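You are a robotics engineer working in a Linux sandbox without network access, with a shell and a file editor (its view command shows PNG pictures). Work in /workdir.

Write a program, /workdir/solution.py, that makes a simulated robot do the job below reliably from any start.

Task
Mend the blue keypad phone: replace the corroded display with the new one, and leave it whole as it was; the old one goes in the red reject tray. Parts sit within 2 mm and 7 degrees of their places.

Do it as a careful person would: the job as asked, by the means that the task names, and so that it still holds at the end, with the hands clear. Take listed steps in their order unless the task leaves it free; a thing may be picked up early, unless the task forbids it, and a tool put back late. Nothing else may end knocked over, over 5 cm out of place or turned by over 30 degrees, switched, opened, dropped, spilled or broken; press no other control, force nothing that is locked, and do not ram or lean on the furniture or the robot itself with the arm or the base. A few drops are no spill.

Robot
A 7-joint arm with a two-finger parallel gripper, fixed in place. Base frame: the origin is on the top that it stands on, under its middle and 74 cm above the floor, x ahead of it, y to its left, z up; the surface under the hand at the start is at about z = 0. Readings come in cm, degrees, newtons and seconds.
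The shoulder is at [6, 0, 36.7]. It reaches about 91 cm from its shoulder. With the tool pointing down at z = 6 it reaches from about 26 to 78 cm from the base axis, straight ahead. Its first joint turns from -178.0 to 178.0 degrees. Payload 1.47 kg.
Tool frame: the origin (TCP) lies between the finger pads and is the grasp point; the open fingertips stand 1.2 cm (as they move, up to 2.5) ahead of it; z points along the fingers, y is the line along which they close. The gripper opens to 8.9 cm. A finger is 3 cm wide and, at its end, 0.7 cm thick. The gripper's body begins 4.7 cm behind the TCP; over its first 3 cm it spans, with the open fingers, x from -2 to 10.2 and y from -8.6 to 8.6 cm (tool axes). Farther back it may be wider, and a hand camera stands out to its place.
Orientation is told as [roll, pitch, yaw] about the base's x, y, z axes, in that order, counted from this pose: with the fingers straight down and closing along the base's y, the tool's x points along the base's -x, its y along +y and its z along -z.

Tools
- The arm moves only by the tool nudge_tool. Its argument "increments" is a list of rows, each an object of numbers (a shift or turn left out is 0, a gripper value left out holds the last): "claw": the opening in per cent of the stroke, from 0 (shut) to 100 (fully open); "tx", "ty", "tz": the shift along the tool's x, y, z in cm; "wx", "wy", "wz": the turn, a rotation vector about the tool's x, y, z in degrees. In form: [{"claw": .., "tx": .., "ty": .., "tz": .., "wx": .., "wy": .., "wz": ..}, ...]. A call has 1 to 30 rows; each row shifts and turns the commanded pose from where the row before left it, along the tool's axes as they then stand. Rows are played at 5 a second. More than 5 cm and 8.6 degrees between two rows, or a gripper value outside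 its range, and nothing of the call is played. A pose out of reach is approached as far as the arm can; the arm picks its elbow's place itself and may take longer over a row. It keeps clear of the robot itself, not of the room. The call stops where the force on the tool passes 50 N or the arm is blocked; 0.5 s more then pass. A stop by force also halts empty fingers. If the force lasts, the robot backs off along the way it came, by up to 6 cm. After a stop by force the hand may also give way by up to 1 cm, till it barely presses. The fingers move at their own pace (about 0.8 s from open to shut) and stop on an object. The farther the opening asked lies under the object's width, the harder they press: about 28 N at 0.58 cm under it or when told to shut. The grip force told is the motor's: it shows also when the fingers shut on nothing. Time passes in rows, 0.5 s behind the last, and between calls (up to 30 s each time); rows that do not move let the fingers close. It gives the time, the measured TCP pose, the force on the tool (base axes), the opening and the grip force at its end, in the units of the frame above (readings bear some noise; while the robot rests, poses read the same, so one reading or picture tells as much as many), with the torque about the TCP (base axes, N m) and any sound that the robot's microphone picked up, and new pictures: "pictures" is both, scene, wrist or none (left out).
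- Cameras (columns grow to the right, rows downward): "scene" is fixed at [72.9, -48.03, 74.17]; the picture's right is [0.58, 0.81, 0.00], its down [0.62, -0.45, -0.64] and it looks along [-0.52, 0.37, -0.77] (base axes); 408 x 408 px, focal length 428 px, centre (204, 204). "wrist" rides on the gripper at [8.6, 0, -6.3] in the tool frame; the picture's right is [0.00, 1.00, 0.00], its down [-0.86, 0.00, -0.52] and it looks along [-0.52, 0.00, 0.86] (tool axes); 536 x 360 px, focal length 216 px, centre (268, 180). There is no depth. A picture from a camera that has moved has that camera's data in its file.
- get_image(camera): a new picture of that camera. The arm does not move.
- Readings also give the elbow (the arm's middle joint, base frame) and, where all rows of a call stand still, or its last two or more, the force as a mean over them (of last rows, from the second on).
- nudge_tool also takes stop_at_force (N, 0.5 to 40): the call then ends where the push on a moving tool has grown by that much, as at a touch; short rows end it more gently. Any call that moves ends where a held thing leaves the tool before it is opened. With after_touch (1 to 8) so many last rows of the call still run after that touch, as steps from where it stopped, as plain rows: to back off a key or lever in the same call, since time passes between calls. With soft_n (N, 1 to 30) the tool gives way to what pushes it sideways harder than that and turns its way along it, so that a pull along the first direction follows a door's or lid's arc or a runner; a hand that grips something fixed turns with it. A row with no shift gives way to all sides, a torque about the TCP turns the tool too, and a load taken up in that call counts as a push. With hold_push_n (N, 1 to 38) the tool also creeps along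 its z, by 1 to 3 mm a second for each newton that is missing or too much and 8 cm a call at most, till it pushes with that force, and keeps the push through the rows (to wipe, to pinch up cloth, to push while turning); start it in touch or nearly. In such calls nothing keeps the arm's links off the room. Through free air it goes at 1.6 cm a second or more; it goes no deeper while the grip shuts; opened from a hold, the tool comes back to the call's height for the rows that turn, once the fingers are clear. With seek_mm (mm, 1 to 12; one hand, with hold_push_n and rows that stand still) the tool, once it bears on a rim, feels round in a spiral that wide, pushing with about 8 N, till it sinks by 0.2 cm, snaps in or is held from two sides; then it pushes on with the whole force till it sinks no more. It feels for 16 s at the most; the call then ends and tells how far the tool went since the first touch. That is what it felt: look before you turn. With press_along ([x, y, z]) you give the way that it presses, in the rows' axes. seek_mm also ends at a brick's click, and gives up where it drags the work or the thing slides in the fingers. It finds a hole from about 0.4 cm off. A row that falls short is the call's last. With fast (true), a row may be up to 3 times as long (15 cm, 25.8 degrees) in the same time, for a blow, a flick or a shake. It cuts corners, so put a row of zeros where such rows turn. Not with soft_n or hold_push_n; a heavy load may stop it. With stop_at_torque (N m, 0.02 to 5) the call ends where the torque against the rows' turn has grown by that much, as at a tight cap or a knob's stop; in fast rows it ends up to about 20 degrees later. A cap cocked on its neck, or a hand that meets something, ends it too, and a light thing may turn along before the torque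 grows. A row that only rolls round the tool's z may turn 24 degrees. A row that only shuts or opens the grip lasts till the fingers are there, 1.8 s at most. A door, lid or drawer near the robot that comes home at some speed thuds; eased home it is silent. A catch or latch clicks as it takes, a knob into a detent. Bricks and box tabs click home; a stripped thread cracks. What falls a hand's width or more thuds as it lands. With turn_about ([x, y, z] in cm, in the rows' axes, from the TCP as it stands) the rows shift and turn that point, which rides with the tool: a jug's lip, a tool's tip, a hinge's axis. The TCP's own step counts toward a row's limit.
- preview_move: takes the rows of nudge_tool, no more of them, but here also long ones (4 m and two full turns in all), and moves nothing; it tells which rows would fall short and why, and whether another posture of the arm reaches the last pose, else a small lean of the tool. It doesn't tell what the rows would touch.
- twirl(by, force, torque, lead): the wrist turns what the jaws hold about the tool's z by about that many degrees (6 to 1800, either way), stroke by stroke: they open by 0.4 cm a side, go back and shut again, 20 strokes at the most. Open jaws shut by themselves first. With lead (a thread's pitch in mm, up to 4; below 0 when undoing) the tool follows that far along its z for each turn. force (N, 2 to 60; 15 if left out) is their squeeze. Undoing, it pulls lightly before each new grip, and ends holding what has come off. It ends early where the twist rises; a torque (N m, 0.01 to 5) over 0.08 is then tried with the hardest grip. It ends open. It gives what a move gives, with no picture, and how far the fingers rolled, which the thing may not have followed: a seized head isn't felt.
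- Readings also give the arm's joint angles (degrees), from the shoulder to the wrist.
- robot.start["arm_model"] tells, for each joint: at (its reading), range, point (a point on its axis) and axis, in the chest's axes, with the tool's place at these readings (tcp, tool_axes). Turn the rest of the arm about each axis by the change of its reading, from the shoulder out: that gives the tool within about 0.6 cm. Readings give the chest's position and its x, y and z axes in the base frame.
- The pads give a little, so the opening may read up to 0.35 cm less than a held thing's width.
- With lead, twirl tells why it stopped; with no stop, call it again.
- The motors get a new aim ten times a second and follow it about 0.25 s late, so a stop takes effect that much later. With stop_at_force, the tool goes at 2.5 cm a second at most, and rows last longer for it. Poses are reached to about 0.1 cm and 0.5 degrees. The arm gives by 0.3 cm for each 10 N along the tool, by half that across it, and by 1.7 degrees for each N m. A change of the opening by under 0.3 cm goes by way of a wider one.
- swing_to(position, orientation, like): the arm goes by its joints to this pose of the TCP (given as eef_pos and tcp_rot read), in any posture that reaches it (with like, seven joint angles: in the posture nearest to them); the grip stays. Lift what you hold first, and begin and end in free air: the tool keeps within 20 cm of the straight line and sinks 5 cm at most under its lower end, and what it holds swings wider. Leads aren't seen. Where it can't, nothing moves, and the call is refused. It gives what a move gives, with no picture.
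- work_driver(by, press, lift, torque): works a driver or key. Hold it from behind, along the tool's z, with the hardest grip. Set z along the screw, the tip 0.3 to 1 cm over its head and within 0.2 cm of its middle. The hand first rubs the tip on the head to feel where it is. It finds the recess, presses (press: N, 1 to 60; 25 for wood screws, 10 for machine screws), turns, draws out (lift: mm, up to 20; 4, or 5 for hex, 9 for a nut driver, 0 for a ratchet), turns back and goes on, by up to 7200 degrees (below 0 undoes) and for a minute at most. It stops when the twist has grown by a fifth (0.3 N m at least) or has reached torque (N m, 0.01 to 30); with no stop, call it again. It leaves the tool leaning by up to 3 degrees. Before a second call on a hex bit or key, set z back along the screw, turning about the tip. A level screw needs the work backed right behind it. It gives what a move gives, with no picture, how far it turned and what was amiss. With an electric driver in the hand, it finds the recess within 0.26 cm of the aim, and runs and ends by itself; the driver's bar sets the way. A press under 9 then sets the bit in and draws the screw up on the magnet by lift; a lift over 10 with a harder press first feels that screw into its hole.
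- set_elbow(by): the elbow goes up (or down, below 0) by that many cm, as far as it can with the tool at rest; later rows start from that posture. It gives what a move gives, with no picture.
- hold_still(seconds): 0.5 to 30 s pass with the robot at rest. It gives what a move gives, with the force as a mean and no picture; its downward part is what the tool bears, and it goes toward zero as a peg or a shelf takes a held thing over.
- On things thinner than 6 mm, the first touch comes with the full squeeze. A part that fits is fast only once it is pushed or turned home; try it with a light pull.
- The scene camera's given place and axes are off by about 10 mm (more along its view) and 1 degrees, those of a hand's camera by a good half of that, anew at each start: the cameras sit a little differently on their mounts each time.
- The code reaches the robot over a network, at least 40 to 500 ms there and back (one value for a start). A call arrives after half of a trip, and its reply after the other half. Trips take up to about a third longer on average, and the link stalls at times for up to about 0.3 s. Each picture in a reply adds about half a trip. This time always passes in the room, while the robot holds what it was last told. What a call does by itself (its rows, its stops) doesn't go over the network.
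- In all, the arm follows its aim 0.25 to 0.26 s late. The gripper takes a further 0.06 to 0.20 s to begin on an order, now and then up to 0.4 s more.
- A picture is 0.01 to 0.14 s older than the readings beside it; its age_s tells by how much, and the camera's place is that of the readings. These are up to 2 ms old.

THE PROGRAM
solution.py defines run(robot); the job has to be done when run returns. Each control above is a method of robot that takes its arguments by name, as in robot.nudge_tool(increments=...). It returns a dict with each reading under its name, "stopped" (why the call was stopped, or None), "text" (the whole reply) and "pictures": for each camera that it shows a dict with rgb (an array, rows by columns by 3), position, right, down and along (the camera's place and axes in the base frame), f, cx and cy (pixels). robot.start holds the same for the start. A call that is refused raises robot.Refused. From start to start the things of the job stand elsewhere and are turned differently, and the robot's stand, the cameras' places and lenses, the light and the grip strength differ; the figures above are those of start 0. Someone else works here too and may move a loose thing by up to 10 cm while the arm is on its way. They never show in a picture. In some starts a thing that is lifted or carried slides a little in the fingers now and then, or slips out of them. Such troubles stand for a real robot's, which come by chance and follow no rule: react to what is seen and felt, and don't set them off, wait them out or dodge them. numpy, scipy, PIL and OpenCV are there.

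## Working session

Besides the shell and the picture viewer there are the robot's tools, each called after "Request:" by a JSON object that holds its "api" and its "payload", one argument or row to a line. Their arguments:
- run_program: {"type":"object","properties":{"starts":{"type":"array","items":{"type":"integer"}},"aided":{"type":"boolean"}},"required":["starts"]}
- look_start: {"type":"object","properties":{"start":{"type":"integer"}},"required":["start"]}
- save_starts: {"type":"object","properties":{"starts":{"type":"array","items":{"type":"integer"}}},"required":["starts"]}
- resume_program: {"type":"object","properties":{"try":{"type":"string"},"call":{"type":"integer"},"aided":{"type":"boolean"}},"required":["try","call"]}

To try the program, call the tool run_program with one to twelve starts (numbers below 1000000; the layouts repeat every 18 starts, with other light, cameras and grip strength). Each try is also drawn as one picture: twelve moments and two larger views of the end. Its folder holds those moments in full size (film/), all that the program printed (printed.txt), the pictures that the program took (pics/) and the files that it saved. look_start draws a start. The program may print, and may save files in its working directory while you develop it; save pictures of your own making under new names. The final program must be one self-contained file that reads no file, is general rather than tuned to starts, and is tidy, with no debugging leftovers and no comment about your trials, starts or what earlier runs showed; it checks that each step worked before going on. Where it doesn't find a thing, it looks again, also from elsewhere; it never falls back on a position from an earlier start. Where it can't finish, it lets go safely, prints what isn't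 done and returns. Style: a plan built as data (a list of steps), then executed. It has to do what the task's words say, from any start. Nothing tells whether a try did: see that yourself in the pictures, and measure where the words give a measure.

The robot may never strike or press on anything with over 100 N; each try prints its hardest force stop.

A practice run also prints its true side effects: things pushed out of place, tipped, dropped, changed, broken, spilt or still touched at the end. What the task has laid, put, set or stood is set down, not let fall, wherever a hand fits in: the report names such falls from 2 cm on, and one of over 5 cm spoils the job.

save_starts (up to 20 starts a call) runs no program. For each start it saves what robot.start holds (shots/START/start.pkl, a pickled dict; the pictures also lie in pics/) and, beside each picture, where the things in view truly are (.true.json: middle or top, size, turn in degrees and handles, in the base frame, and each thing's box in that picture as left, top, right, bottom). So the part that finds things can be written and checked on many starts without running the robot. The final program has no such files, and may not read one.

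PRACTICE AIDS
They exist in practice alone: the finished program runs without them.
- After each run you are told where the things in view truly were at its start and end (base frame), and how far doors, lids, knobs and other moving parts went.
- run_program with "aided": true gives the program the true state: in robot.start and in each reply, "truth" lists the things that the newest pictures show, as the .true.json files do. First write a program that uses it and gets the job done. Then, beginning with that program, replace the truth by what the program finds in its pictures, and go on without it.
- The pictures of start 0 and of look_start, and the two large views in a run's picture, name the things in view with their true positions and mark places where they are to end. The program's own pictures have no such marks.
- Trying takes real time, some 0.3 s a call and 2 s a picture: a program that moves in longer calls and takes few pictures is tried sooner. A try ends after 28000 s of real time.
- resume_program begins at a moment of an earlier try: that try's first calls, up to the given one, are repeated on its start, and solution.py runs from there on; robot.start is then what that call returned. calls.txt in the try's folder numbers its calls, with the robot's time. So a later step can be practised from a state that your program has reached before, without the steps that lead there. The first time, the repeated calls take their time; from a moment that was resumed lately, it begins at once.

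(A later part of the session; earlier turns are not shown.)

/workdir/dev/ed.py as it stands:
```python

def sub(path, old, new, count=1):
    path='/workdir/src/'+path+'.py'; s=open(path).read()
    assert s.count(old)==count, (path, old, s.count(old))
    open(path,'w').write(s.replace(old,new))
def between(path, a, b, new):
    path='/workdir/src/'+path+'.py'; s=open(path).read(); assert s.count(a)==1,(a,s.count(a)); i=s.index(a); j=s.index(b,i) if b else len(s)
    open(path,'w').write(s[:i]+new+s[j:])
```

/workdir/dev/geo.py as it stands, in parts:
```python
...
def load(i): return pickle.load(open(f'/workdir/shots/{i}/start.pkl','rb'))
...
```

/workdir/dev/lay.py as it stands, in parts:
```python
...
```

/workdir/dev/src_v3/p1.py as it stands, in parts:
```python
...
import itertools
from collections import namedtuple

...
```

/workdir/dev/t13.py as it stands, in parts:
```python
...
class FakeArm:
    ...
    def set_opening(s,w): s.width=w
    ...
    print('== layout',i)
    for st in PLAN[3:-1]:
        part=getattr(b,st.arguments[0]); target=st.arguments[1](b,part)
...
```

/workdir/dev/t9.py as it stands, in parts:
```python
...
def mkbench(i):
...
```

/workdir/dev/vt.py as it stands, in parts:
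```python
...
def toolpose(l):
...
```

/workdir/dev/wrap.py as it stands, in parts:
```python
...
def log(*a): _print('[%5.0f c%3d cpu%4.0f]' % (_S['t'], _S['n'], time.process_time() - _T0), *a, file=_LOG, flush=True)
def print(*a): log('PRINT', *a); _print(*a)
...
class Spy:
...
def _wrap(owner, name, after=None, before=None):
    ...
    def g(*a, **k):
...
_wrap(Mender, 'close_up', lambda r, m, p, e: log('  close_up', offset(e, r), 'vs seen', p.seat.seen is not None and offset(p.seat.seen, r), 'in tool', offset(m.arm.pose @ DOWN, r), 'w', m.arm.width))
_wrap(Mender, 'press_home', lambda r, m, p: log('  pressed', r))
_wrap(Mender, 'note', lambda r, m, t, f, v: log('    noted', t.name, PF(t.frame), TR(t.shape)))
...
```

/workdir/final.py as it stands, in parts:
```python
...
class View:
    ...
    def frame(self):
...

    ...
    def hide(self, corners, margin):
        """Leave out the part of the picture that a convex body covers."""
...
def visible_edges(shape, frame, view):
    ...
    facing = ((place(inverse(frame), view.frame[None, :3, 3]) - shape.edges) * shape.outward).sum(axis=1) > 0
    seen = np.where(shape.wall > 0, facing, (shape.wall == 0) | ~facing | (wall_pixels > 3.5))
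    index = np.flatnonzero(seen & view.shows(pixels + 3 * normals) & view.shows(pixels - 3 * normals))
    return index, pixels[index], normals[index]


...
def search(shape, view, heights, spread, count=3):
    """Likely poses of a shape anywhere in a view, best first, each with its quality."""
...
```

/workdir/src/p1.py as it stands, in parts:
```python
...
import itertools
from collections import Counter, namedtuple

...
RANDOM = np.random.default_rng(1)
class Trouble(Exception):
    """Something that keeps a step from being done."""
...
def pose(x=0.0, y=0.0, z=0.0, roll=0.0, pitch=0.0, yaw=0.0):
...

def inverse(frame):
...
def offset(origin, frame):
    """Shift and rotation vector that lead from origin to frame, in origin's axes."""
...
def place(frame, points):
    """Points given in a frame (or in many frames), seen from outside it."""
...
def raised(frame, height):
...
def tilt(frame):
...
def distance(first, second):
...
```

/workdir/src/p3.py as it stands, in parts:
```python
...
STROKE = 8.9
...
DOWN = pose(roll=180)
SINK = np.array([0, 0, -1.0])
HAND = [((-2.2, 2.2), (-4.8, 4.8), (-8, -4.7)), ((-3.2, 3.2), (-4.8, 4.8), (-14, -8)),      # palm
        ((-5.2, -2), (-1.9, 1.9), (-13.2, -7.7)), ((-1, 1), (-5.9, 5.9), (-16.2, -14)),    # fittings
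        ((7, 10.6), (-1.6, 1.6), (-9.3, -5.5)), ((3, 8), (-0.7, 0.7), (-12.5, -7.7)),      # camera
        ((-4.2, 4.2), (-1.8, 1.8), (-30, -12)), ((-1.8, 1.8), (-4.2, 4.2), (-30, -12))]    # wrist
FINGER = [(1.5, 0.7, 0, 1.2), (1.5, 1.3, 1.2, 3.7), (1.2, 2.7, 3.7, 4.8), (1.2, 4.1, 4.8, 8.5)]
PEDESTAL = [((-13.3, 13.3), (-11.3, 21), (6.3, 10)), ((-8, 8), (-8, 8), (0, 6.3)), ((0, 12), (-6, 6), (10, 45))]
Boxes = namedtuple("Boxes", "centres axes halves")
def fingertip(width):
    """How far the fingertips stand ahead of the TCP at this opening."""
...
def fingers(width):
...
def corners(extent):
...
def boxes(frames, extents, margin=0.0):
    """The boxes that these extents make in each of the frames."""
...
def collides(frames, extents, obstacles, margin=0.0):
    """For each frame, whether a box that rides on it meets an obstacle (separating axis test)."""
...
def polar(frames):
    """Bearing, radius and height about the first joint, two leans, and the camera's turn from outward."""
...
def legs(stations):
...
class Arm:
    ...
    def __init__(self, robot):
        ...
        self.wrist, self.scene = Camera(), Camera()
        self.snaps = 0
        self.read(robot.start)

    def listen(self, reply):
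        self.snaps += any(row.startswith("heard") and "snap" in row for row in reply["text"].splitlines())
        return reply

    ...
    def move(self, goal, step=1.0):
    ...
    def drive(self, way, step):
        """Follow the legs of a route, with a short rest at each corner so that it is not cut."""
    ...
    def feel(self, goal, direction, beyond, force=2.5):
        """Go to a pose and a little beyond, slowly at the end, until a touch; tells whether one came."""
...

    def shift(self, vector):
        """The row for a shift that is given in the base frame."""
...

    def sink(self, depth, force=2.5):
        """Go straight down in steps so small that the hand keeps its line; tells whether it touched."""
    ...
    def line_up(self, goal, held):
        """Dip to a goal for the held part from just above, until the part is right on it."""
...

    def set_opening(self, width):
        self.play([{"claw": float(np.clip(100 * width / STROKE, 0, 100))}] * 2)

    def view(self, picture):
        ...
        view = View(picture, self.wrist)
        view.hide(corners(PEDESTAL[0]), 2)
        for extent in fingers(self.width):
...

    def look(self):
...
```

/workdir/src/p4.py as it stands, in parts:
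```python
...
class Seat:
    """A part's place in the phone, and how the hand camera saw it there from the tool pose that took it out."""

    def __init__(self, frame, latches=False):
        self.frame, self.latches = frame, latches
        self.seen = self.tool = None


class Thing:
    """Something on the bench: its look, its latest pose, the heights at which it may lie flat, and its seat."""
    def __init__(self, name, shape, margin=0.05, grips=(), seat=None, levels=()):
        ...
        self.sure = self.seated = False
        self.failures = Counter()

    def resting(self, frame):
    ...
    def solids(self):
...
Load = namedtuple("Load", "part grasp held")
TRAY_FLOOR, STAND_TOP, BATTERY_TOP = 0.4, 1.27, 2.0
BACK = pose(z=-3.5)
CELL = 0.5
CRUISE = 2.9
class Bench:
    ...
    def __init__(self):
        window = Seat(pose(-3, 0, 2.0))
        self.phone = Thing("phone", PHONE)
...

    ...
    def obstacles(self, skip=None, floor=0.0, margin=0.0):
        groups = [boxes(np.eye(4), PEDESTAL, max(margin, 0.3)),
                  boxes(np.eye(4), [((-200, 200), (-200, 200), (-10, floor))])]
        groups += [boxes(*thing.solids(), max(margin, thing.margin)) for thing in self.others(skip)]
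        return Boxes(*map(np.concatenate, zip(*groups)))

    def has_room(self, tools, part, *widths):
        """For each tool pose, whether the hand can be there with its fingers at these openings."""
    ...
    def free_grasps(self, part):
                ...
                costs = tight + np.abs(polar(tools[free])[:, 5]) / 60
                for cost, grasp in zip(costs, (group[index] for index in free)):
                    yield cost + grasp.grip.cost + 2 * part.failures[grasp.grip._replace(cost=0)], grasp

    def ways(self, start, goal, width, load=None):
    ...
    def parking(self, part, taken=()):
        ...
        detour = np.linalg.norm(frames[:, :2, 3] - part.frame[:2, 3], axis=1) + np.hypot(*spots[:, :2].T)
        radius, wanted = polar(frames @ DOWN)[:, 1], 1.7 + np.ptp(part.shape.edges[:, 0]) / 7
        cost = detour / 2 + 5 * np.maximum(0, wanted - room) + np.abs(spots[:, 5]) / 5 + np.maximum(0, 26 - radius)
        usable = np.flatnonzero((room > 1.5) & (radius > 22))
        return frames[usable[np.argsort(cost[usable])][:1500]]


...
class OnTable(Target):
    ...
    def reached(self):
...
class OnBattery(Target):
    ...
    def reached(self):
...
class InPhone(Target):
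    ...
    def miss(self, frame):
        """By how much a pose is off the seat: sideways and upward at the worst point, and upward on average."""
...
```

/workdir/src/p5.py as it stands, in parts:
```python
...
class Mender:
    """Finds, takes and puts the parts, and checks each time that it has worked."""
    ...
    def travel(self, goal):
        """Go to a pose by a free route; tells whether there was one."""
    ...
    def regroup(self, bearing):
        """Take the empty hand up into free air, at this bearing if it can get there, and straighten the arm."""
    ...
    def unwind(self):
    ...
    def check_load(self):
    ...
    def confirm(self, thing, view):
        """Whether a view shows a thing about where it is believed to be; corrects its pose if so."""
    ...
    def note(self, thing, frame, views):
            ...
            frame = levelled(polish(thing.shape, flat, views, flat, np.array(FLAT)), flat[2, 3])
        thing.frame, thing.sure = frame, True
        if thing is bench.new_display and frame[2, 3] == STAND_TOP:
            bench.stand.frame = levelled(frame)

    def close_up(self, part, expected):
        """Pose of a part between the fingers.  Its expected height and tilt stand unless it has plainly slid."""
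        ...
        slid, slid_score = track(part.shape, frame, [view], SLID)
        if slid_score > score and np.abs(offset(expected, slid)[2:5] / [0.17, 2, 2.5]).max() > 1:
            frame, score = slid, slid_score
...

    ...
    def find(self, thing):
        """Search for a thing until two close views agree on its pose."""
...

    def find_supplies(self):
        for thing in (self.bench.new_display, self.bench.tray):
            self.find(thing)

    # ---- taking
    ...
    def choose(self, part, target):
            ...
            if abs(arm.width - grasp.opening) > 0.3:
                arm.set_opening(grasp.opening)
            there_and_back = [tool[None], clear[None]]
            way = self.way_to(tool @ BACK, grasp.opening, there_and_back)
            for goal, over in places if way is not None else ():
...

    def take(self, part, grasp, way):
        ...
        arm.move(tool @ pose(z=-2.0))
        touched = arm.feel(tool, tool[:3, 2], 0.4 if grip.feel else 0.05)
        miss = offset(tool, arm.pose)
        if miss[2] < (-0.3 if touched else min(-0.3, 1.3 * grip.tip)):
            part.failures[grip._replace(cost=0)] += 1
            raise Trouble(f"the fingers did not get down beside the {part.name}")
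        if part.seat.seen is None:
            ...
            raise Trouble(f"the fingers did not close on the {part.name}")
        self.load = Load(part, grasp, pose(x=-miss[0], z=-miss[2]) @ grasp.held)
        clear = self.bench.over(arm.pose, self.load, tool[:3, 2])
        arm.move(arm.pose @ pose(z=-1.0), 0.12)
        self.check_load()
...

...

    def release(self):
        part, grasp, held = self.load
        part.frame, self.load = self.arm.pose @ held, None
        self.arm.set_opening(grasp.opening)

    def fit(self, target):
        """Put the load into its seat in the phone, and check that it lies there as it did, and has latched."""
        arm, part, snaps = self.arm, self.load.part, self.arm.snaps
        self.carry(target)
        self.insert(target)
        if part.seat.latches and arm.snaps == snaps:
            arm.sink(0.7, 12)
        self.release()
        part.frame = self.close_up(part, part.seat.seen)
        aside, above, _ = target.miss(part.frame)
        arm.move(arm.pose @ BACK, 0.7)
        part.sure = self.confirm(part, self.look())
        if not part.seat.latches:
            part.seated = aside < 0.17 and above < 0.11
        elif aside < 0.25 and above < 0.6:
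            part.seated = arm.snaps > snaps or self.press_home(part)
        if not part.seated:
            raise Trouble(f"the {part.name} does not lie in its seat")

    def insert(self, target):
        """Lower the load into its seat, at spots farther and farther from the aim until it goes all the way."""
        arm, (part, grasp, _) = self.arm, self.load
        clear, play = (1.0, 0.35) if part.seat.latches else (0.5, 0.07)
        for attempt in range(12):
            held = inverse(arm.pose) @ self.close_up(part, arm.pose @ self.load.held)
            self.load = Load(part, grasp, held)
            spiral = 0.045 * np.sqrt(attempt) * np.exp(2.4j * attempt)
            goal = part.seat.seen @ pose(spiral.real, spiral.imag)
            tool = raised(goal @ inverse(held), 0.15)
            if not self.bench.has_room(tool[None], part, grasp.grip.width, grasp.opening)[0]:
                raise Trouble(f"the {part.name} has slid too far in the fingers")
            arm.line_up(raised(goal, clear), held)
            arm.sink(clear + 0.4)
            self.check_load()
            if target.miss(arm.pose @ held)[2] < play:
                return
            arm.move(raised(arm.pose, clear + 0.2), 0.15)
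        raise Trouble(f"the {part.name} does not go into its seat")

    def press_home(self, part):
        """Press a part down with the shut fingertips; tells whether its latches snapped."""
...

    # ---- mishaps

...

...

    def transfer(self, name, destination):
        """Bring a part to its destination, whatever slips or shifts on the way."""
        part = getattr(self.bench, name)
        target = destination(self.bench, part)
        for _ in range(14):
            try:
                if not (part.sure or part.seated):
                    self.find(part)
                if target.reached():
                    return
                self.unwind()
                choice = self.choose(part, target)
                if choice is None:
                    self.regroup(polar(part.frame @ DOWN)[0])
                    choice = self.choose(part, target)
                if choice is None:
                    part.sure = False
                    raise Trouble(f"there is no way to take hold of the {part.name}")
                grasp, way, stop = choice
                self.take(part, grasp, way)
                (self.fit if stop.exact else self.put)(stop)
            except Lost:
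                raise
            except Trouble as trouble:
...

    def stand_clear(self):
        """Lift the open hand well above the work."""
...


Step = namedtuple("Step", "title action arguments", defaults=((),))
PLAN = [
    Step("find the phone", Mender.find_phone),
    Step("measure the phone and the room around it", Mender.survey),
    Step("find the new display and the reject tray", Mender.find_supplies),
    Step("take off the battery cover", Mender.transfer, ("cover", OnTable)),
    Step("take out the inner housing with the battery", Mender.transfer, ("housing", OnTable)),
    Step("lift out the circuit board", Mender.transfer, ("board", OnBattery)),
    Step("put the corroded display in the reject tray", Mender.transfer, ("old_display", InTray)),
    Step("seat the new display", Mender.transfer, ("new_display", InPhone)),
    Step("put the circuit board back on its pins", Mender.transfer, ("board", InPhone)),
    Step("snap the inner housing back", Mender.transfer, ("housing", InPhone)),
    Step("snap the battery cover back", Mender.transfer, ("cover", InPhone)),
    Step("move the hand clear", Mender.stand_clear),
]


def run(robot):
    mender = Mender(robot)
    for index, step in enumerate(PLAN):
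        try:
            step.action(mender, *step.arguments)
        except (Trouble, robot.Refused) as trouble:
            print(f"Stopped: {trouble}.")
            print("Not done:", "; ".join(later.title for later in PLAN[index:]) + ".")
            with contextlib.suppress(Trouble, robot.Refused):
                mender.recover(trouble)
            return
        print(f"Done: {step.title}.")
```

Request:
{"api": "run_program", "payload": {
  "starts": [0],
  "aided": true
}}

```text
start 0: the program ran to its end; ended at 31 s after 147 calls; force stops 0; side effects: none; picture: runs/038_start0/film.png
truly, at the start (base frame, cm): new display middle [54.2, -9.5, 1.6], turned 17.0 degrees; phone fascia middle [35.0, -10.0, 2.2], turned 0.0 degrees; grey inner housing middle [35.0, -10.0, 2.7], turned 0.0 degrees; blue battery cover middle [35.0, -10.0, 3.7], turned 0.0 degrees; tray top [16.5, -15.5, 0.4], turned -7.0 degrees; red reject tray middle [16.5, -15.5, 1.0], turned -7.0 degrees; small parts board middle [54.2, -9.5, 0.7], turned 17.0 degrees; leaflet middle [36.0, 11.2, 13.3], turned 0.0 degrees
truly, at the end (base frame, cm): new display middle [54.2, -9.5, 1.6], turned 17.0 degrees; phone fascia middle [35.0, -10.0, 2.2], turned 0.0 degrees; grey inner housing middle [35.0, -10.0, 2.7], turned 0.0 degrees; blue battery cover middle [35.0, -10.0, 3.7], turned 0.0 degrees; tray top [16.5, -15.5, 0.4], turned -7.0 degrees; leaflet middle [36.0, 11.2, 13.3], turned 0.0 degrees; small parts board middle [54.2, -9.5, 0.7], turned 17.0 degrees; red reject tray middle [16.5, -15.5, 1.0], turned -7.0 degrees
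```

```bash
cd /workdir/dev; cat > t18.py <<'E'
from vt import *
import re
out=pickle.load(open(sorted(glob.glob('/workdir/runs/*/out.pkl'))[-1],'rb'))
D=[]
for o in out:
    r=o['res']
    if r is None: D.append((o,3.3)); continue
    row=int(re.search(r'row (\d+)',r).group(1))-1-o['pre']
    if 'body' not in r.split(';')[0] or row<1: continue
    D.append((o,-3+.3*row-.15))
print(len(out),len(D))
for name in ('-y','+x','+y'):
    print(name,np.sort([d for o,d in D if o['name']==name]))
for o,d in D:
    if d<-1.2 or d>.6: print(o['name'],'%.1f'%d,o['sl'][10][:3,3],'tool x,y,z along n',o['n']@o['sl'][0][:3,:3],'lean %.0f'%tilt(o['sl'][0]))
E
python t18.py | head -60
```

```text
140 139
-y [-1.05 -0.45 -0.15 -0.15 -0.15  0.15  0.15  0.15  0.15  0.15  0.15  0.15  0.15  0.15  0.15  0.15  0.15  0.15  0.45  0.45  0.45  0.45  0.45  0.45  0.45  0.45  0.45  0.45  0.75  0.75  0.75  0.75  0.75
  0.75  0.75  0.75  0.75  0.75  0.75  0.75  0.75  0.75  0.75  0.75  1.05  1.05  1.05  1.05  1.05  1.05  1.05  1.35  1.35  1.35  1.35  1.35  1.35  1.35  1.35  1.35  1.35  1.35  1.35  1.35  1.35  1.35
  1.65  2.25  2.85]
+x [-1.95 -1.05 -0.75 -0.75 -0.45 -0.15 -0.15 -0.15  0.15  0.15  0.15  0.15  0.15  0.15  0.15  0.15  0.45  0.45  0.45  0.45  0.45  0.45  0.45  0.75  0.75  0.75  0.75  0.75  0.75  0.75  0.75  0.75  1.05
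  1.05  3.3 ]
+y [0.45 0.45 0.45 0.75 0.75 0.75 0.75 0.75 0.75 0.75 0.75 1.05 1.05 1.05 1.05 1.05 1.05 1.05 1.05 1.05 1.35 1.35 1.35 1.35 1.35 1.35 1.35 1.65 1.65 1.95 1.95 1.95 2.25 2.25 2.25]
-y 1.4 [  7.63 -16.2    4.  ] tool x,y,z along n [-0.13  0.73  0.67] lean 67
-y 1.4 [  4.73 -16.9    4.21] tool x,y,z along n [-0.02 -0.82  0.58] lean 45
-y 0.7 [ -1.34 -17.8    2.65] tool x,y,z along n [ 0.17 -0.89  0.43] lean 26
-y 1.4 [ -1.45 -17.3    3.51] tool x,y,z along n [0.53 0.72 0.44] lean 30
-y 1.1 [ -2.34 -17.9    3.75] tool x,y,z along n [-0.62  0.74  0.25] lean 49
-y 0.7 [  7.89 -14.1    4.57] tool x,y,z along n [-0.86  0.09  0.5 ] lean 39
-y 0.7 [ -4.24 -15.3    3.97] tool x,y,z along n [-0.79 -0.5   0.37] lean 44
-y 1.4 [ -7.7  -15.7    3.66] tool x,y,z along n [-0.4  -0.61  0.68] lean 46
-y 1.4 [ -0.87 -16.9    4.2 ] tool x,y,z along n [0.59 0.67 0.46] lean 27
-y 1.6 [  8.64 -16.1    3.17] tool x,y,z along n [ 0.8  -0.39  0.45] lean 29
-y 1.1 [  7.25 -16.4    3.84] tool x,y,z along n [-0.85  0.46  0.24] lean 33
-y 1.1 [  8.87 -17.     4.14] tool x,y,z along n [ 0.77 -0.58  0.26] lean 19
-y 1.4 [  2.37 -16.9    3.27] tool x,y,z along n [0.47 0.71 0.52] lean 39
-y 2.2 [  6.24 -17.5    3.68] tool x,y,z along n [ 0.73 -0.56  0.39] lean 27
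-y 0.7 [ 11.75 -14.     3.17] tool x,y,z along n [-0.97 -0.17  0.18] lean 43
-y 0.7 [  0.67 -14.6    4.57] tool x,y,z along n [-0.87  0.3   0.38] lean 31
-y 1.4 [  7.77 -18.9    4.52] tool x,y,z along n [0.55 0.81 0.22] lean 21
-y 0.7 [ -5.81 -17.8    3.8 ] tool x,y,z along n [0.33 0.85 0.42] lean 34
-y 1.1 [  4.59 -16.8    3.38] tool x,y,z along n [-0.69  0.61  0.39] lean 23
-y 0.7 [ 11.1  -17.3    3.85] tool x,y,z along n [-0.66 -0.75  0.1 ] lean 14
-y 1.4 [ -1.17 -17.6    4.07] tool x,y,z along n [-0.18  0.87  0.47] lean 28
-y 0.7 [  5.42 -15.1    3.31] tool x,y,z along n [-0.81 -0.35  0.48] lean 31
-y 0.7 [  3.3  -14.8    4.35] tool x,y,z along n [-0.83 -0.18  0.52] lean 35
-y 1.4 [ 11.09 -16.5    2.8 ] tool x,y,z along n [-0.28  0.73  0.62] lean 40
-y 1.1 [ 11.08 -17.7    3.6 ] tool x,y,z along n [-0.23 -0.86  0.45] lean 31
-y 1.4 [ -6.06 -17.5    4.72] tool x,y,z along n [-0.71  0.66  0.24] lean 25
-y 1.1 [  9.08 -15.9    4.49] tool x,y,z along n [ 0.77 -0.48  0.43] lean 28
-y 0.7 [ -4.16 -14.3    3.49] tool x,y,z along n [-0.95 -0.14  0.3 ] lean 22
-y 1.4 [ -8.57 -16.2    2.73] tool x,y,z along n [-0.6   0.59  0.54] lean 34
-y 0.7 [  3.06 -18.2    3.99] tool x,y,z along n [0.52 0.81 0.26] lean 24
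-y 0.7 [ -1.65 -19.7    2.7 ] tool x,y,z along n [-0.69 -0.71 -0.14] lean 13
-y 0.7 [ -4.22 -16.6    4.83] tool x,y,z along n [-0.25  0.78  0.58] lean 35
-y 2.9 [  5.41 -17.6    3.27] tool x,y,z along n [ 0.75 -0.49  0.45] lean 30
-y 1.4 [ -4.21 -16.2    4.7 ] tool x,y,z along n [0.37 0.7  0.61] lean 64
-y 1.4 [  7.53 -17.4    4.95] tool x,y,z along n [-0.7  -0.66  0.27] lean 16
-y 0.7 [ -8.78 -13.     3.16] tool x,y,z along n [0.74 0.08 0.67] lean 50
-y 1.4 [ -8.5  -16.5    3.56] tool x,y,z along n [0.71 0.57 0.41] lean 33
-y 1.4 [  7.21 -17.1    4.67] tool x,y,z along n [-0.78  0.58  0.24] lean 17
-y 0.7 [ -6.01 -14.6    4.11] tool x,y,z along n [-0.95 -0.16  0.27] lean 39
-y 1.1 [  9.74 -18.5    4.36] tool x,y,z along n [-0.19  0.93  0.31] lean 18
-y 0.7 [ -9.77 -16.1    4.63] tool x,y,z along n [-0.93 -0.35  0.12] lean 9
+x 0.7 [18.2  13.96  3.71] tool x,y,z along n [ 0.58 -0.75  0.32] lean 20
+x 1.1 [17.3  -0.37  3.72] tool x,y,z along n [0.38 0.73 0.56] lean 38
+x 0.7 [15.1   9.82  3.33] tool x,y,z along n [ 0.36 -0.45  0.82] lean 56
+x 0.7 [14.6  14.95  3.39] tool x,y,z along n [0.72 0.3  0.63] lean 41
+x 0.7 [17.1   5.19  2.78] tool x,y,z along n [-0.65  0.61  0.45] lean 30
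+x -1.9 [11.3  -6.01  2.68] tool x,y,z along n [-0.59  0.14  0.8 ] lean 56
+x 0.7 [18.6   8.77  4.04] tool x,y,z along n [0.08 0.92 0.38] lean 27
+x 1.1 [18.7   9.39  4.51] tool x,y,z along n [ 0.29 -0.89  0.35] lean 22
+x 0.7 [16.    8.49  2.77] tool x,y,z along n [-0.23  0.63  0.74] lean 48
+x 3.3 [20.   13.3   2.97] tool x,y,z along n [ 0.86 -0.33  0.39] lean 28
+x 0.7 [17.2   8.24  4.36] tool x,y,z along n [-0.57 -0.66  0.49] lean 33
+x 0.7 [16.6  -9.2   3.34] tool x,y,z along n [-0.12  0.72  0.69] lean 48
```

```bash
cd /workdir/dev; cat > /tmp/e.py <<'E'
from ed import *
# vision
sub('p2', "    seen = np.where(shape.wall > 0, facing, (shape.wall == 0) | ~facing | (wall_pixels > 3.5))\n", "    seen = (shape.wall <= 0) | (facing & (wall_pixels > 3.5))\n")
# pedestal
sub('p3', "PEDESTAL = [((-13.3, 13.3), (-11.3, 21), (6.3, 10)), ((-8, 8), (-8, 8), (0, 6.3)), ((0, 12), (-6, 6), (10, 45))]",
 "PLATFORM = np.array([(-13.2, 13.2), (-12.2, 21.4), (6.5, 10)])\nPEDESTAL = [PLATFORM, ((-9, 9), (-9, 9), (0, 6.5)), ((0, 12), (-6, 6), (10, 45))]")
sub('p3', "view.hide(corners(PEDESTAL[0]), 2)", "view.hide(corners(PLATFORM + [-0.8, 0.8]), 2)")
sub('p3', '''        self.snaps = 0
''', '''        self.latches = 0
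''')
sub('p3', '''        self.snaps += any(row.startswith("heard") and "snap" in row for row in reply["text"].splitlines())
''', '''        """Keep count of the latches: one that takes snaps, one that lets go pops."""
        self.latches += sum(row.count("snap") - row.count("pop")
                            for row in reply["text"].splitlines() if row.startswith("heard"))
''')
sub('p3', '''    def shift(self, vector):''', '''    def reach_in(self, goal):
        """Go along the tool's axis to just the depth of a goal; tells whether a touch came first."""
        touched = self.feel(goal, goal[:3, 2], -0.1)
        for _ in range(4):
            gap = -float(offset(goal, self.pose)[2])
            if touched or not 0.03 < abs(gap) < 0.5:
                break
            touched = self.play([{"tz": gap / 2}] * 2, stop_at_force=2.5)
        return touched

    def shift(self, vector):''')
sub('p3', '''    def set_opening(self, width):
        self.play([{"claw": float(np.clip(100 * width / STROKE, 0, 100))}] * 2)
''', '''    def set_opening(self, width, push=0.0):
        """Open or shut the fingers, after a push of that length along them."""
        self.play([{"tz": push}] * (push > 0) + [{"claw": float(np.clip(100 * width / STROKE, 0, 100))}] * 2)
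''')
# bench
sub('p4', '''    """A part's place in the phone, and how the hand camera saw it there from the tool pose that took it out."""

    def __init__(self, frame, latches=False):
        self.frame, self.latches = frame, latches
''', '''    """A part's place in the phone, and how the hand camera saw it there from the tool pose that took it out.

    The part may latch there, or lie inside a rib of that height, on which the fingertips come to rest.
    """

    def __init__(self, frame, latches=False, rib=-np.inf):
        self.frame, self.latches, self.rib = frame, latches, rib
''')
sub('p4', "window = Seat(pose(-3, 0, 2.0))", "window = Seat(pose(-3, 0, 2.0), rib=0.15)")
sub('p4', "        self.failures = Counter()\n", "        self.failed_tools = []\n")
sub('p1', "from collections import Counter, namedtuple", "from collections import namedtuple")
sub('p4', '''                for cost, grasp in zip(costs, (group[index] for index in free)):
                    yield cost + grasp.grip.cost + 2 * part.failures[grasp.grip._replace(cost=0)], grasp
''', '''                for failed in part.failed_tools:
                    costs += 2 * ((tools[free, :3, :3] * failed[:3, :3]).sum(axis=(1, 2)) > 2.8)
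                yield from ((group[index].grip.cost + cost, group[index]) for index, cost in zip(free, costs))
''')
sub('p4', '''                  boxes(np.eye(4), [((-200, 200), (-200, 200), (-10, floor))])]
''', '''                  boxes(self.phone.frame, [((-200, 200), (-200, 200), (-10, floor)), WALL])]
''')
sub('p4', '''BACK = pose(z=-3.5)
''', '''WALL = (-200, 200), (31, 60), (0, 100)  # in the frame of the phone's fixture, which is screwed to the bench
BACK = pose(z=-3.5)
''')
sub('p4', '''        radius, wanted = polar(frames @ DOWN)[:, 1], 1.7 + np.ptp(part.shape.edges[:, 0]) / 7
        cost = detour / 2 + 5 * np.maximum(0, wanted - room) + np.abs(spots[:, 5]) / 5 + np.maximum(0, 26 - radius)
''', '''        bearing, radius = polar(frames @ DOWN).T[:2]
        swing, wanted = np.abs(bearing - polar(self.phone.frame @ DOWN)[0]), 1.7 + np.ptp(part.shape.edges[:, 0]) / 7
        cost = (detour / 2 + 5 * np.maximum(0, wanted - room) + np.abs(spots[:, 5]) / 5
                + np.maximum(0, 26 - radius) + np.maximum(0, swing - 35) / 3)
''')
# mender
sub('p5', '''        thing.frame, thing.sure = frame, True
''', '''        if thing.frame is not None and distance(thing.frame, frame) > 0.8:
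            thing.failed_tools.clear()
        thing.frame, thing.sure = frame, True
''')
sub('p5', "if slid_score > score and np.abs", "if slid_score > score + 0.025 and np.abs")
sub('p5', '''        arm.set_opening(grasp.opening)
        self.drive(way)
''', '''        part.failed_tools.append(expected @ grasp.frame)
        arm.set_opening(grasp.opening)
        self.drive(way)
''')
sub('p5', '''        touched = arm.feel(tool, tool[:3, 2], 0.4 if grip.feel else 0.05)
''', '''        touched = arm.feel(tool, tool[:3, 2], 0.4) if grip.feel else arm.reach_in(tool)
''')
sub('p5', '''            part.failures[grip._replace(cost=0)] += 1
''', '', 2)
sub('p5', '''        self.load = Load(part, grasp, pose(x=-miss[0], z=-miss[2]) @ grasp.held)
''', '''        self.load = Load(part, grasp, pose(x=-miss[0], z=-miss[2]) @ grasp.held)
        part.failed_tools.clear()
''')
sub('p5', '''    def release(self):
        part, grasp, held = self.load
        part.frame, self.load = self.arm.pose @ held, None
        self.arm.set_opening(grasp.opening)
''', '''    def release(self, push=0.0):
        part, grasp, held = self.load
        part.frame, self.load = self.arm.pose @ held, None
        self.arm.set_opening(grasp.opening, push)
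''')
between('p5', '    def fit(self, target):', '    # ---- mishaps', '''    def fit(self, target):
        """Put the load into its seat in the phone, and check that it lies there as it did, and has latched."""
        arm, part = self.arm, self.load.part
        wanted = arm.latches + part.seat.latches
        self.carry(target)
        self.insert(target)
        if part.seat.latches and arm.latches < wanted:
            arm.sink(0.7, 12)
        self.release(0.15 * part.seat.latches)
        part.frame = self.close_up(part, part.seat.seen)
        aside, above, _ = target.miss(part.frame)
        arm.move(arm.pose @ BACK, 0.7)
        self.confirm(part, self.look())
        if not part.seat.latches:
            part.seated = aside < 0.13 and above < 0.11
        elif aside < 0.25 and above < 0.6:
            part.seated = arm.latches >= wanted or self.press_home(part, wanted)
        if not part.seated:
            raise Trouble(f"the {part.name} does not lie in its seat")

    def insert(self, target):
        """Lower the load into its seat, at the aim and then at spots around it, until it goes all the way."""
        arm, (part, grasp, _) = self.arm, self.load
        clear, play = (1.0, 0.35) if part.seat.latches else (0.5, 0.07)
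        for scatter in np.linspace(0, 0.1, 7):
            held = inverse(arm.pose) @ self.close_up(part, arm.pose @ self.load.held)
            self.load = Load(part, grasp, held)
            goal = part.seat.seen @ pose(*RANDOM.uniform(-scatter, scatter, 2))
            tool = raised(goal @ inverse(held), 0.15)
            if not self.bench.has_room(tool[None], part, grasp.grip.width, grasp.opening)[0]:
                raise Trouble(f"the {part.name} has slid too far in the fingers")
            arm.line_up(raised(goal, clear), held)
            arm.sink(clear + 0.4)
            self.check_load()
            above_rib = arm.pose[2, 3] - fingertip(grasp.grip.width) - goal[2, 3] - part.seat.rib
            if min(target.miss(arm.pose @ held)[2], above_rib) < play:
                return
            arm.move(raised(arm.pose, clear + 0.2), 0.15)
        raise Trouble(f"the {part.name} does not go into its seat")

    def press_home(self, part, wanted):
        """Press a part down with the shut fingertips; tells whether the wanted count of latches is then reached."""
        arm, top = self.arm, part.shape.solids[:, 2, 1].max()
        tool = min((part.seat.seen @ pose(z=top + fingertip(0), yaw=side) @ DOWN for side in (0, 180)),
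                   key=lambda tool: abs(polar(tool)[5]))
        if self.travel(raised(tool, 2.0)):
            arm.set_opening(0)
            for force in (20, 32):
                if arm.latches < wanted:
                    arm.feel(tool, SINK, 1.6, force)
            arm.move(raised(tool, 2.0))
        return arm.latches >= wanted

''')
between('p5', '    def transfer(self, name, destination):', '    def stand_clear', '''    def transfer(self, name, destination):
        """Bring a part to its destination, by way of a halfway stop where one grasp will not do for both ends."""
        part = getattr(self.bench, name)
        target = destination(self.bench, part)
        for _ in range(4):
            if not (part.sure or part.seated):
                self.find(part)
            if target.reached():
                return
            self.unwind()
            choice = self.choose(part, target)
            if choice is None:
                self.regroup(polar(part.frame @ DOWN)[0])
                choice = self.choose(part, target)
            if choice is None:
                part.sure = False
                raise Trouble(f"there is no way to take hold of the {part.name}")
            grasp, way, stop = choice
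            self.take(part, grasp, way)
            (self.fit if stop.exact else self.put)(stop)
        raise Trouble(f"the {part.name} has not come to its place")

''')
sub('p5', '''

Step = namedtuple("Step", "title action arguments", defaults=((),))''', '''
    def perform(self, step):
        """Do a step, and try it again whatever slips or shifts on the way."""
        for tries_left in reversed(range(step.tries)):
            try:
                return step.action(self, *step.arguments)
            except (Trouble, self.arm.robot.Refused) as trouble:
                self.recover(trouble)
                if not tries_left:
                    raise
                print(f"Trying again: {trouble}.")


Step = namedtuple("Step", "title tries action arguments", defaults=((),))''')
between('p5', 'PLAN = [', None, '''PLAN = [
    Step("find the phone", 2, Mender.find_phone),
    Step("measure the phone and the room around it", 2, Mender.survey),
    Step("find the new display", 3, Mender.locate, ("new_display",)),
    Step("find the reject tray", 3, Mender.locate, ("tray",)),
    Step("take off the battery cover", 12, Mender.transfer, ("cover", OnTable)),
    Step("take out the inner housing with the battery", 12, Mender.transfer, ("housing", OnTable)),
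    Step("lift out the circuit board", 12, Mender.transfer, ("board", OnBattery)),
    Step("put the corroded display in the reject tray", 12, Mender.transfer, ("old_display", InTray)),
    Step("seat the new display", 16, Mender.transfer, ("new_display", InPhone)),
    Step("put the circuit board back on its pins", 12, Mender.transfer, ("board", InPhone)),
    Step("snap the inner housing back", 12, Mender.transfer, ("housing", InPhone)),
    Step("snap the battery cover back", 12, Mender.transfer, ("cover", InPhone)),
    Step("move the hand clear", 2, Mender.stand_clear),
]


def run(robot):
    mender = Mender(robot)
    for index, step in enumerate(PLAN):
        try:
            mender.perform(step)
        except (Trouble, robot.Refused) as trouble:
            print(f"Stopped: {trouble}.")
            print("Not done:", "; ".join(later.title for later in PLAN[index:]) + ".")
            return
        print(f"Done: {step.title}.")
''')
sub('p5', '''    def find_supplies(self):
        for thing in (self.bench.new_display, self.bench.tray):
            self.find(thing)
''', '''    def locate(self, name):
        self.find(getattr(self.bench, name))
''')
E
PYTHONPATH=. python /tmp/e.py; grep -n "Lost" ../src/*.py; sed -i "s/_wrap(Mender, 'press_home', lambda r, m, p:/_wrap(Mender, 'press_home', lambda r, m, p, w:/" wrap.py; cat >> wrap.py <<'E'
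_wrap(Arm, 'reach_in', lambda r, a, g: log('    reach_in', r, offset(g, a.pose)))
_wrap(Arm, 'set_opening', lambda r, a, w, p=0: abs(a.width - w) > .2 and log('    opening', w, a.width))
E
sed -i 's/for st in PLAN\[3:-1\]/for st in PLAN[4:-1]/' t13.py
cat > t19.py <<'E'
from t9 import *
for i in range(18):
    b,W=mkbench(i); s=pickle.load(open(f'/workdir/shots/{i}/start.pkl','rb')); T=toolpose(s)
    start,goal=polar(T),polar(b.phone.frame@DOWN)
    up = np.r_[start[0], max(start[1], 31), max(start[2], 32), start[3:]]
    across = np.r_[goal[0], max(goal[1], 31), up[2:]]
    fr=np.concatenate([T[None]]+legs([start, up, across, np.r_[across[:2], 32, 0, 0, 0]]))
    pts=np.concatenate([corners(e) for e in HAND+fingers(8.9)])
    y=place(inverse(b.phone.frame)@fr,pts)[...,1].max(1)
    lf=boxes(*b.leaflet.solids()); g=[m for m in (-1,0,.5,1,2,3,5) if not collides(fr,HAND+fingers(8.9),lf,m).any()]
    print(i,'start',(inverse(b.phone.frame)@T)[:3,3],'r %.0f'%start[1],'hand y start %.1f max %.1f'%(y[0],y.max()),'leaflet gap',g[-1:])
E
python t19.py
```

```text
../src/p1.py:26:class Lost(Trouble):
../src/p5.py:161:        raise Lost(f"the {thing.name} was not found")
../src/p5.py:193:            raise Lost("the phone was not found")
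0 start [ -4.62 -11.59  25.13] r 33 hand y start -3.0 max 8.4 leaflet gap [5]
leaf 0.9320849632832839 [ 1.61 13.5   0.01 -0.06 -0.38 -0.96]
1 start [ -9.84 -28.57  30.89] r 41 hand y start -19.9 max 12.0 leaflet gap [5]
2 start [-2.86 18.72 34.87] r 41 hand y start 27.3 max 27.3 leaflet gap [5]
3 start [ 4.27 23.26 29.35] r 41 hand y start 31.9 max 31.9 leaflet gap [1]
leaf 0.8903789290818205 [-3.79 13.17 -0.05  0.09  0.32  0.61]
4 start [-10.35 -26.8   30.86] r 34 hand y start -18.2 max 13.1 leaflet gap [5]
5 start [-19.16  19.63  30.13] r 52 hand y start 28.3 max 28.3 leaflet gap [2]
6 start [-15.5  -11.14  28.65] r 37 hand y start -4.2 max 11.2 leaflet gap [5]
7 start [-9.17 12.69 33.41] r 40 hand y start 21.3 max 21.3 leaflet gap [5]
8 start [-4.79 10.66 33.19] r 36 hand y start 19.3 max 19.3 leaflet gap [5]
leaf 0.888903222783938 [-13.    11.21  -0.08   0.31   0.55   2.51]
9 start [-14.35 -24.28  25.78] r 47 hand y start -17.4 max 8.8 leaflet gap [5]
10 start [-5.32  9.46 34.38] r 33 hand y start 16.4 max 16.4 leaflet gap [5]
11 start [  2.4  -10.48  33.9 ] r 38 hand y start -5.3 max 8.6 leaflet gap [5]
leaf 0.9156311276187052 [ 3.   12.51 -0.04  0.56  0.23 -0.43]
12 start [-17.03 -13.45  29.92] r 43 hand y start -4.8 max 12.0 leaflet gap [5]
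13 start [ 5.81 25.86 34.4 ] r 40 hand y start 34.5 max 34.5 leaflet gap [5]
14 start [-12.04  12.51  25.56] r 46 hand y start 21.1 max 21.1 leaflet gap [3]
15 start [-5.52  7.25 29.69] r 35 hand y start 15.9 max 15.9 leaflet gap [5]
16 start [ 8.31  2.65 32.17] r 39 hand y start 11.2 max 11.2 leaflet gap [5]
17 start [ 3.86 19.21 30.86] r 31 hand y start 27.8 max 27.8 leaflet gap [2]
```

```bash
cd /workdir && ls && ls src dev && wc -l src/* && cat src/p1*
```

```text
a.png
b.png
dev
final.py
m_2.png
m_scene.png
m_wrist.png
pics
runs
shots
solution.py
src
start0
dev:
build.sh
calib0.py
col.py
col2.py
e0.npy
e1.py
e10.py
e11.py
e12.py
e13.py
e14.py
e15.py
e16.npy
e16.py
e17.py
e18.py
e19.py
e2.py
e20.py
e21.py
e22.py
e3.py
e4.py
e5.py
e6.py
e7.py
e8.py
e9.py
ed.py
geo.py
geofit.py
kin.py
lay.py
lib.py
lib2.py
mont.py
orth.py
show.sh
src_v1
src_v2
src_v3
t1.py
t10.py
t11.py
t12.py
t13.py
t14.py
t15.py
t16.py
t17.py
t18.py
t19.py
t2.py
t3.py
t4.py
t5.py
t6.py
t7.py
t8.py
t9.py
vt.py
wrap.py

src:
p1.py
p2.py
p3.py
p4.py
p5.py
  184 src/p1.py
  285 src/p2.py
  288 src/p3.py
  291 src/p4.py
  488 src/p5.py
 1536 total
"""Mend the blue keypad phone: swap its corroded display for the new one and close it again.

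Lengths are in cm, angles in degrees and forces in newtons.  Poses are 4 x 4 matrices in the
robot's base frame.  The frame of a thing lies in the middle of its underside, with x along it.
"""
import contextlib
import itertools
from collections import namedtuple

import cv2
import numpy as np
from scipy.optimize import least_squares
from scipy.spatial.transform import Rotation

RANDOM = np.random.default_rng(1)


class Trouble(Exception):
    """Something that keeps a step from being done."""


class Slip(Trouble):
    """The held part has left the fingers."""


class Lost(Trouble):
    """A thing was not found, wherever it was looked for."""


# ---------------------------------------------------------------- poses

def twist(vector):
    """Pose(s) from a shift and a rotation vector."""
    vector = np.asarray(vector, float)
    result = np.zeros(vector.shape[:-1] + (4, 4))
    result[..., :3, :3] = Rotation.from_rotvec(vector[..., 3:], degrees=True).as_matrix()
    result[..., :3, 3] = vector[..., :3]
    result[..., 3, 3] = 1
    return result


def pose(x=0.0, y=0.0, z=0.0, roll=0.0, pitch=0.0, yaw=0.0):
    return twist([x, y, z, roll, pitch, yaw])


def inverse(frame):
    return np.linalg.inv(frame)


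def offset(origin, frame):
    """Shift and rotation vector that lead from origin to frame, in origin's axes."""
    step = inverse(origin) @ frame
    return np.r_[step[:3, 3], Rotation.from_matrix(step[:3, :3]).as_rotvec(degrees=True)]


def place(frame, points):
    """Points given in a frame (or in many frames), seen from outside it."""
    return points @ np.swapaxes(frame[..., :3, :3], -1, -2) + frame[..., None, :3, 3]


def raised(frame, height):
    return pose(z=height) @ frame


def heading(frame):
    return np.degrees(np.arctan2(frame[1, 0], frame[0, 0]))


def tilt(frame):
    return np.degrees(np.arccos(min(1.0, abs(frame[2, 2]))))


def levelled(frame, height=0.0):
    return pose(frame[0, 3], frame[1, 3], height, yaw=heading(frame))


def distance(first, second):
    return np.linalg.norm(first[:3, 3] - second[:3, 3])


# ---------------------------------------------------------------- what the things look like

# A block's top shows its colour.  Its outline is "sharp" (good for measuring), "faint" or None.
Block = namedtuple("Block", "colour x y z outline corner", defaults=("sharp", 0.0))


def spaced(low, high, step):
    """Middles of equal cells, about one step long, between low and high."""
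    count = max(1, int(round((high - low) / step)))
    return low + (np.arange(count) + 0.5) * (high - low) / count


def rim(block, step):
    """Points along the outline of a block, each with its outward direction."""
    (x0, x1), (y0, y1), corner = block.x, block.y, block.corner
    if 2 * corner >= x1 - x0 - 1e-6:
        angles = np.radians(np.arange(0, 360, 45))
        return [((x0 + x1) / 2 + corner * c, (y0 + y1) / 2 + corner * s, c, s)
                for c, s in zip(np.cos(angles), np.sin(angles))]
    cut = max(corner, 0.15)
    along = spaced(x0 + cut, x1 - cut, step) if x1 - x0 > 2 * cut else []
    across = spaced(y0 + cut, y1 - cut, 0.7 * step) if y1 - y0 > 2 * cut else []
    return ([(x, y, 0, side) for x in along for y, side in ((y0, -1), (y1, 1))]
            + [(x, y, side, 0) for y in across for x, side in ((x0, -1), (x1, 1))])


class Shape:
    """A thing made of blocks: coloured spots and edges to see it by, and solids to keep clear of."""

    def __init__(self, blocks, clue, step, solids=None, frame=np.eye(4)):
        self.clue, self.frame = clue, frame
        self.solids = np.array([block[1:4] for block in solids or blocks if block.z[1] > block.z[0]])
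        spots, colours, edges = [], [], []
        for index, block in enumerate(blocks):
            grain = step / 2 if block.colour == clue and np.ptp(block.x) < 2 * step else step
            for x, y in itertools.product(spaced(*block.x, grain), spaced(*block.y, grain)):
                covered = any(b.x[0] - 0.1 < x < b.x[1] + 0.1 and b.y[0] - 0.1 < y < b.y[1] + 0.1
                              for b in blocks[index + 1:])
                if block.colour and not covered:
                    spots.append((x, y, block.z[1]))
                    colours.append(block.colour)
            for x, y, out_x, out_y in rim(block, 0.7 * step) if block.outline else []:
                wall, sharp = block.z[1] - block.z[0], block.outline == "sharp"
                edges.append((x, y, block.z[1], out_x, out_y, -wall, sharp, index))
                if wall:
                    edges.append((x, y, block.z[0], out_x, out_y, wall, sharp, index))
        edges = np.array(edges)
        self.spots, self.colours = place(frame, np.array(spots)), np.array(colours)
        self.edges = place(frame, edges[:, :3])
        self.outward = np.c_[edges[:, 3:5], np.zeros(len(edges))] @ frame[:3, :3].T
        self.along = np.cross(frame[:3, 2], self.outward)
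        self.wall = edges[:, 5]
        self.sharp = edges[:, 6] > 0
        self.block = edges[:, 7]


def span(first, second):
    return min(first, second), max(first, second)


def slots(height):
    return [Block(None, (x - 0.07, x + 0.07), (-0.65, 0.65), (height, height), "faint")
            for x in (-4.7, -4.3, -3.9, -3.5, -3.1)]


CORNERS = list(itertools.product((-1, 1), repeat=2))
PLATE = Block("dark", (-9, 9), (-5, 5), (0, 0.7), corner=0.6)
SCREWS = [Block(None, span(7.82 * a, 8.4 * a), span(3.82 * b, 4.4 * b), (0.83, 0.83), corner=0.29)
          for a, b in CORNERS]
GUIDES = [Block("amber", span(x0 * a, x1 * a), span(y0 * b, y1 * b), (1.76, 1.76))
          for x0, x1, y0, y1 in ((6.21, 6.66, 1.12, 2.75), (4.53, 6.16, 2.78, 3.25)) for a, b in CORNERS]
FASCIA = Block(None, (-6.1, 6.1), (-2.7, 2.7), (0.8, 2.0), None)
KEYPAD = Block(None, (0.3, 4.9), (-2.1, 2.1), (2.0, 2.5), None)
PINS = [Block(None, (x - 0.15, x + 0.15), (y - 0.15, y + 0.15), (2.0, 2.8), None)
        for x, y in ((-0.3, 1.7), (5.3, -1.3))]
LID = Block("blue", (-6.1, 6.1), (-2.7, 2.7), (0.07, 0.7), corner=0.8)
TAB = Block("orange", (1.39, 2.14), (-1.03, 1.03), (0.47, 0.47))

PHONE = Shape([PLATE] + SCREWS + [LID._replace(z=(3.37, 4.0))], "blue", 1.0,
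              [PLATE, FASCIA, KEYPAD] + PINS + [guide._replace(z=(0.8, 1.8)) for guide in GUIDES])
COVER = Shape([LID, Block("light", (0.7, 3.2), (-0.15, 0.15), (0.8, 0.8), "faint")] + slots(0.8), "blue", 0.8)
HOUSING = Shape([Block("grey", (-6.1, 6.1), (-2.7, 2.7), (-0.1, 1.34), corner=0.8),
                 Block(None, (-0.9, -0.06), (-1.9, 1.9), (1.4, 1.9), None),
                 Block("purple", (-0.06, 4.5), (-1.9, 1.9), (1.4, 1.87))] + slots(1.4), "purple", 0.8)
BOARD = Shape([Block("red", (-5.5, 5.7), (-2.25, 2.25), (0, 0.04)),
               Block("light", (-2.2, 0.2), (-1.9, 0.7), (0.32, 0.32)),
               Block("light", (1.1, 3.7), (0.06, 1.75), (0.26, 0.26)),
               Block(None, (-4.7, -2.9), (-0.9, 0.9), (0.1, 0.6), None),
               Block("dark", (-4.2, -3.4), (-0.4, 0.4), (0.6, 0.6), None)], "red", 0.7)
OLD_DISPLAY = Shape([Block("stained", (-2.2, 2.2), (-1.9, 1.9), (-0.03, 0.41)), TAB], "orange", 0.5)
NEW_DISPLAY = Shape([Block("light", (-2.2, 2.2), (-1.9, 1.9), (-0.03, 0.41)), TAB], "orange", 0.5)
STAND = Shape([Block("light", (-3.5, 3.5), (-3.0, 3.0), (0, 0.5)),
               Block("light", (-1.6, 1.6), (-1.2, 1.2), (0.5, 1.1))], "light", 1.0)
TRAY = Shape([Block("red", (-6, 6), (-4.5, 4.5), (0, 2.0), corner=1.0)], "red", 1.0,
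             [Block(None, (-6, 6), (-4.5, 4.5), (0, 0.4))]
             + [Block(None, span(5.6 * a, 6 * a), (-4.5, 4.5), (0, 2.0)) for a in (-1, 1)]
             + [Block(None, (-6, 6), span(4.1 * a, 4.5 * a), (0, 2.0)) for a in (-1, 1)])
LEAFLET = Shape([Block("table", (-21, 21), (-3, 0), (0, 0), None),
                 Block("paper", (-21, 21), (0.1, 9.7), (0, 0), "faint"),
                 Block("dark", (-14.5, -5.3), (3.3, 6.7), (0, 0), None),
                 Block("blue", (-13.5, -6.7), (5.5, 7.7), (0, 0), None),
                 Block("dark", (4.0, 16.3), (1.4, 8.2), (0, 0)),
                 Block("blue", (5.9, 14.3), (2.9, 6.7), (0, 0))], "blue", 1.2,
                [Block(None, (-21, 21), (0, 30.5), (-8, 0))], pose(roll=61))
```

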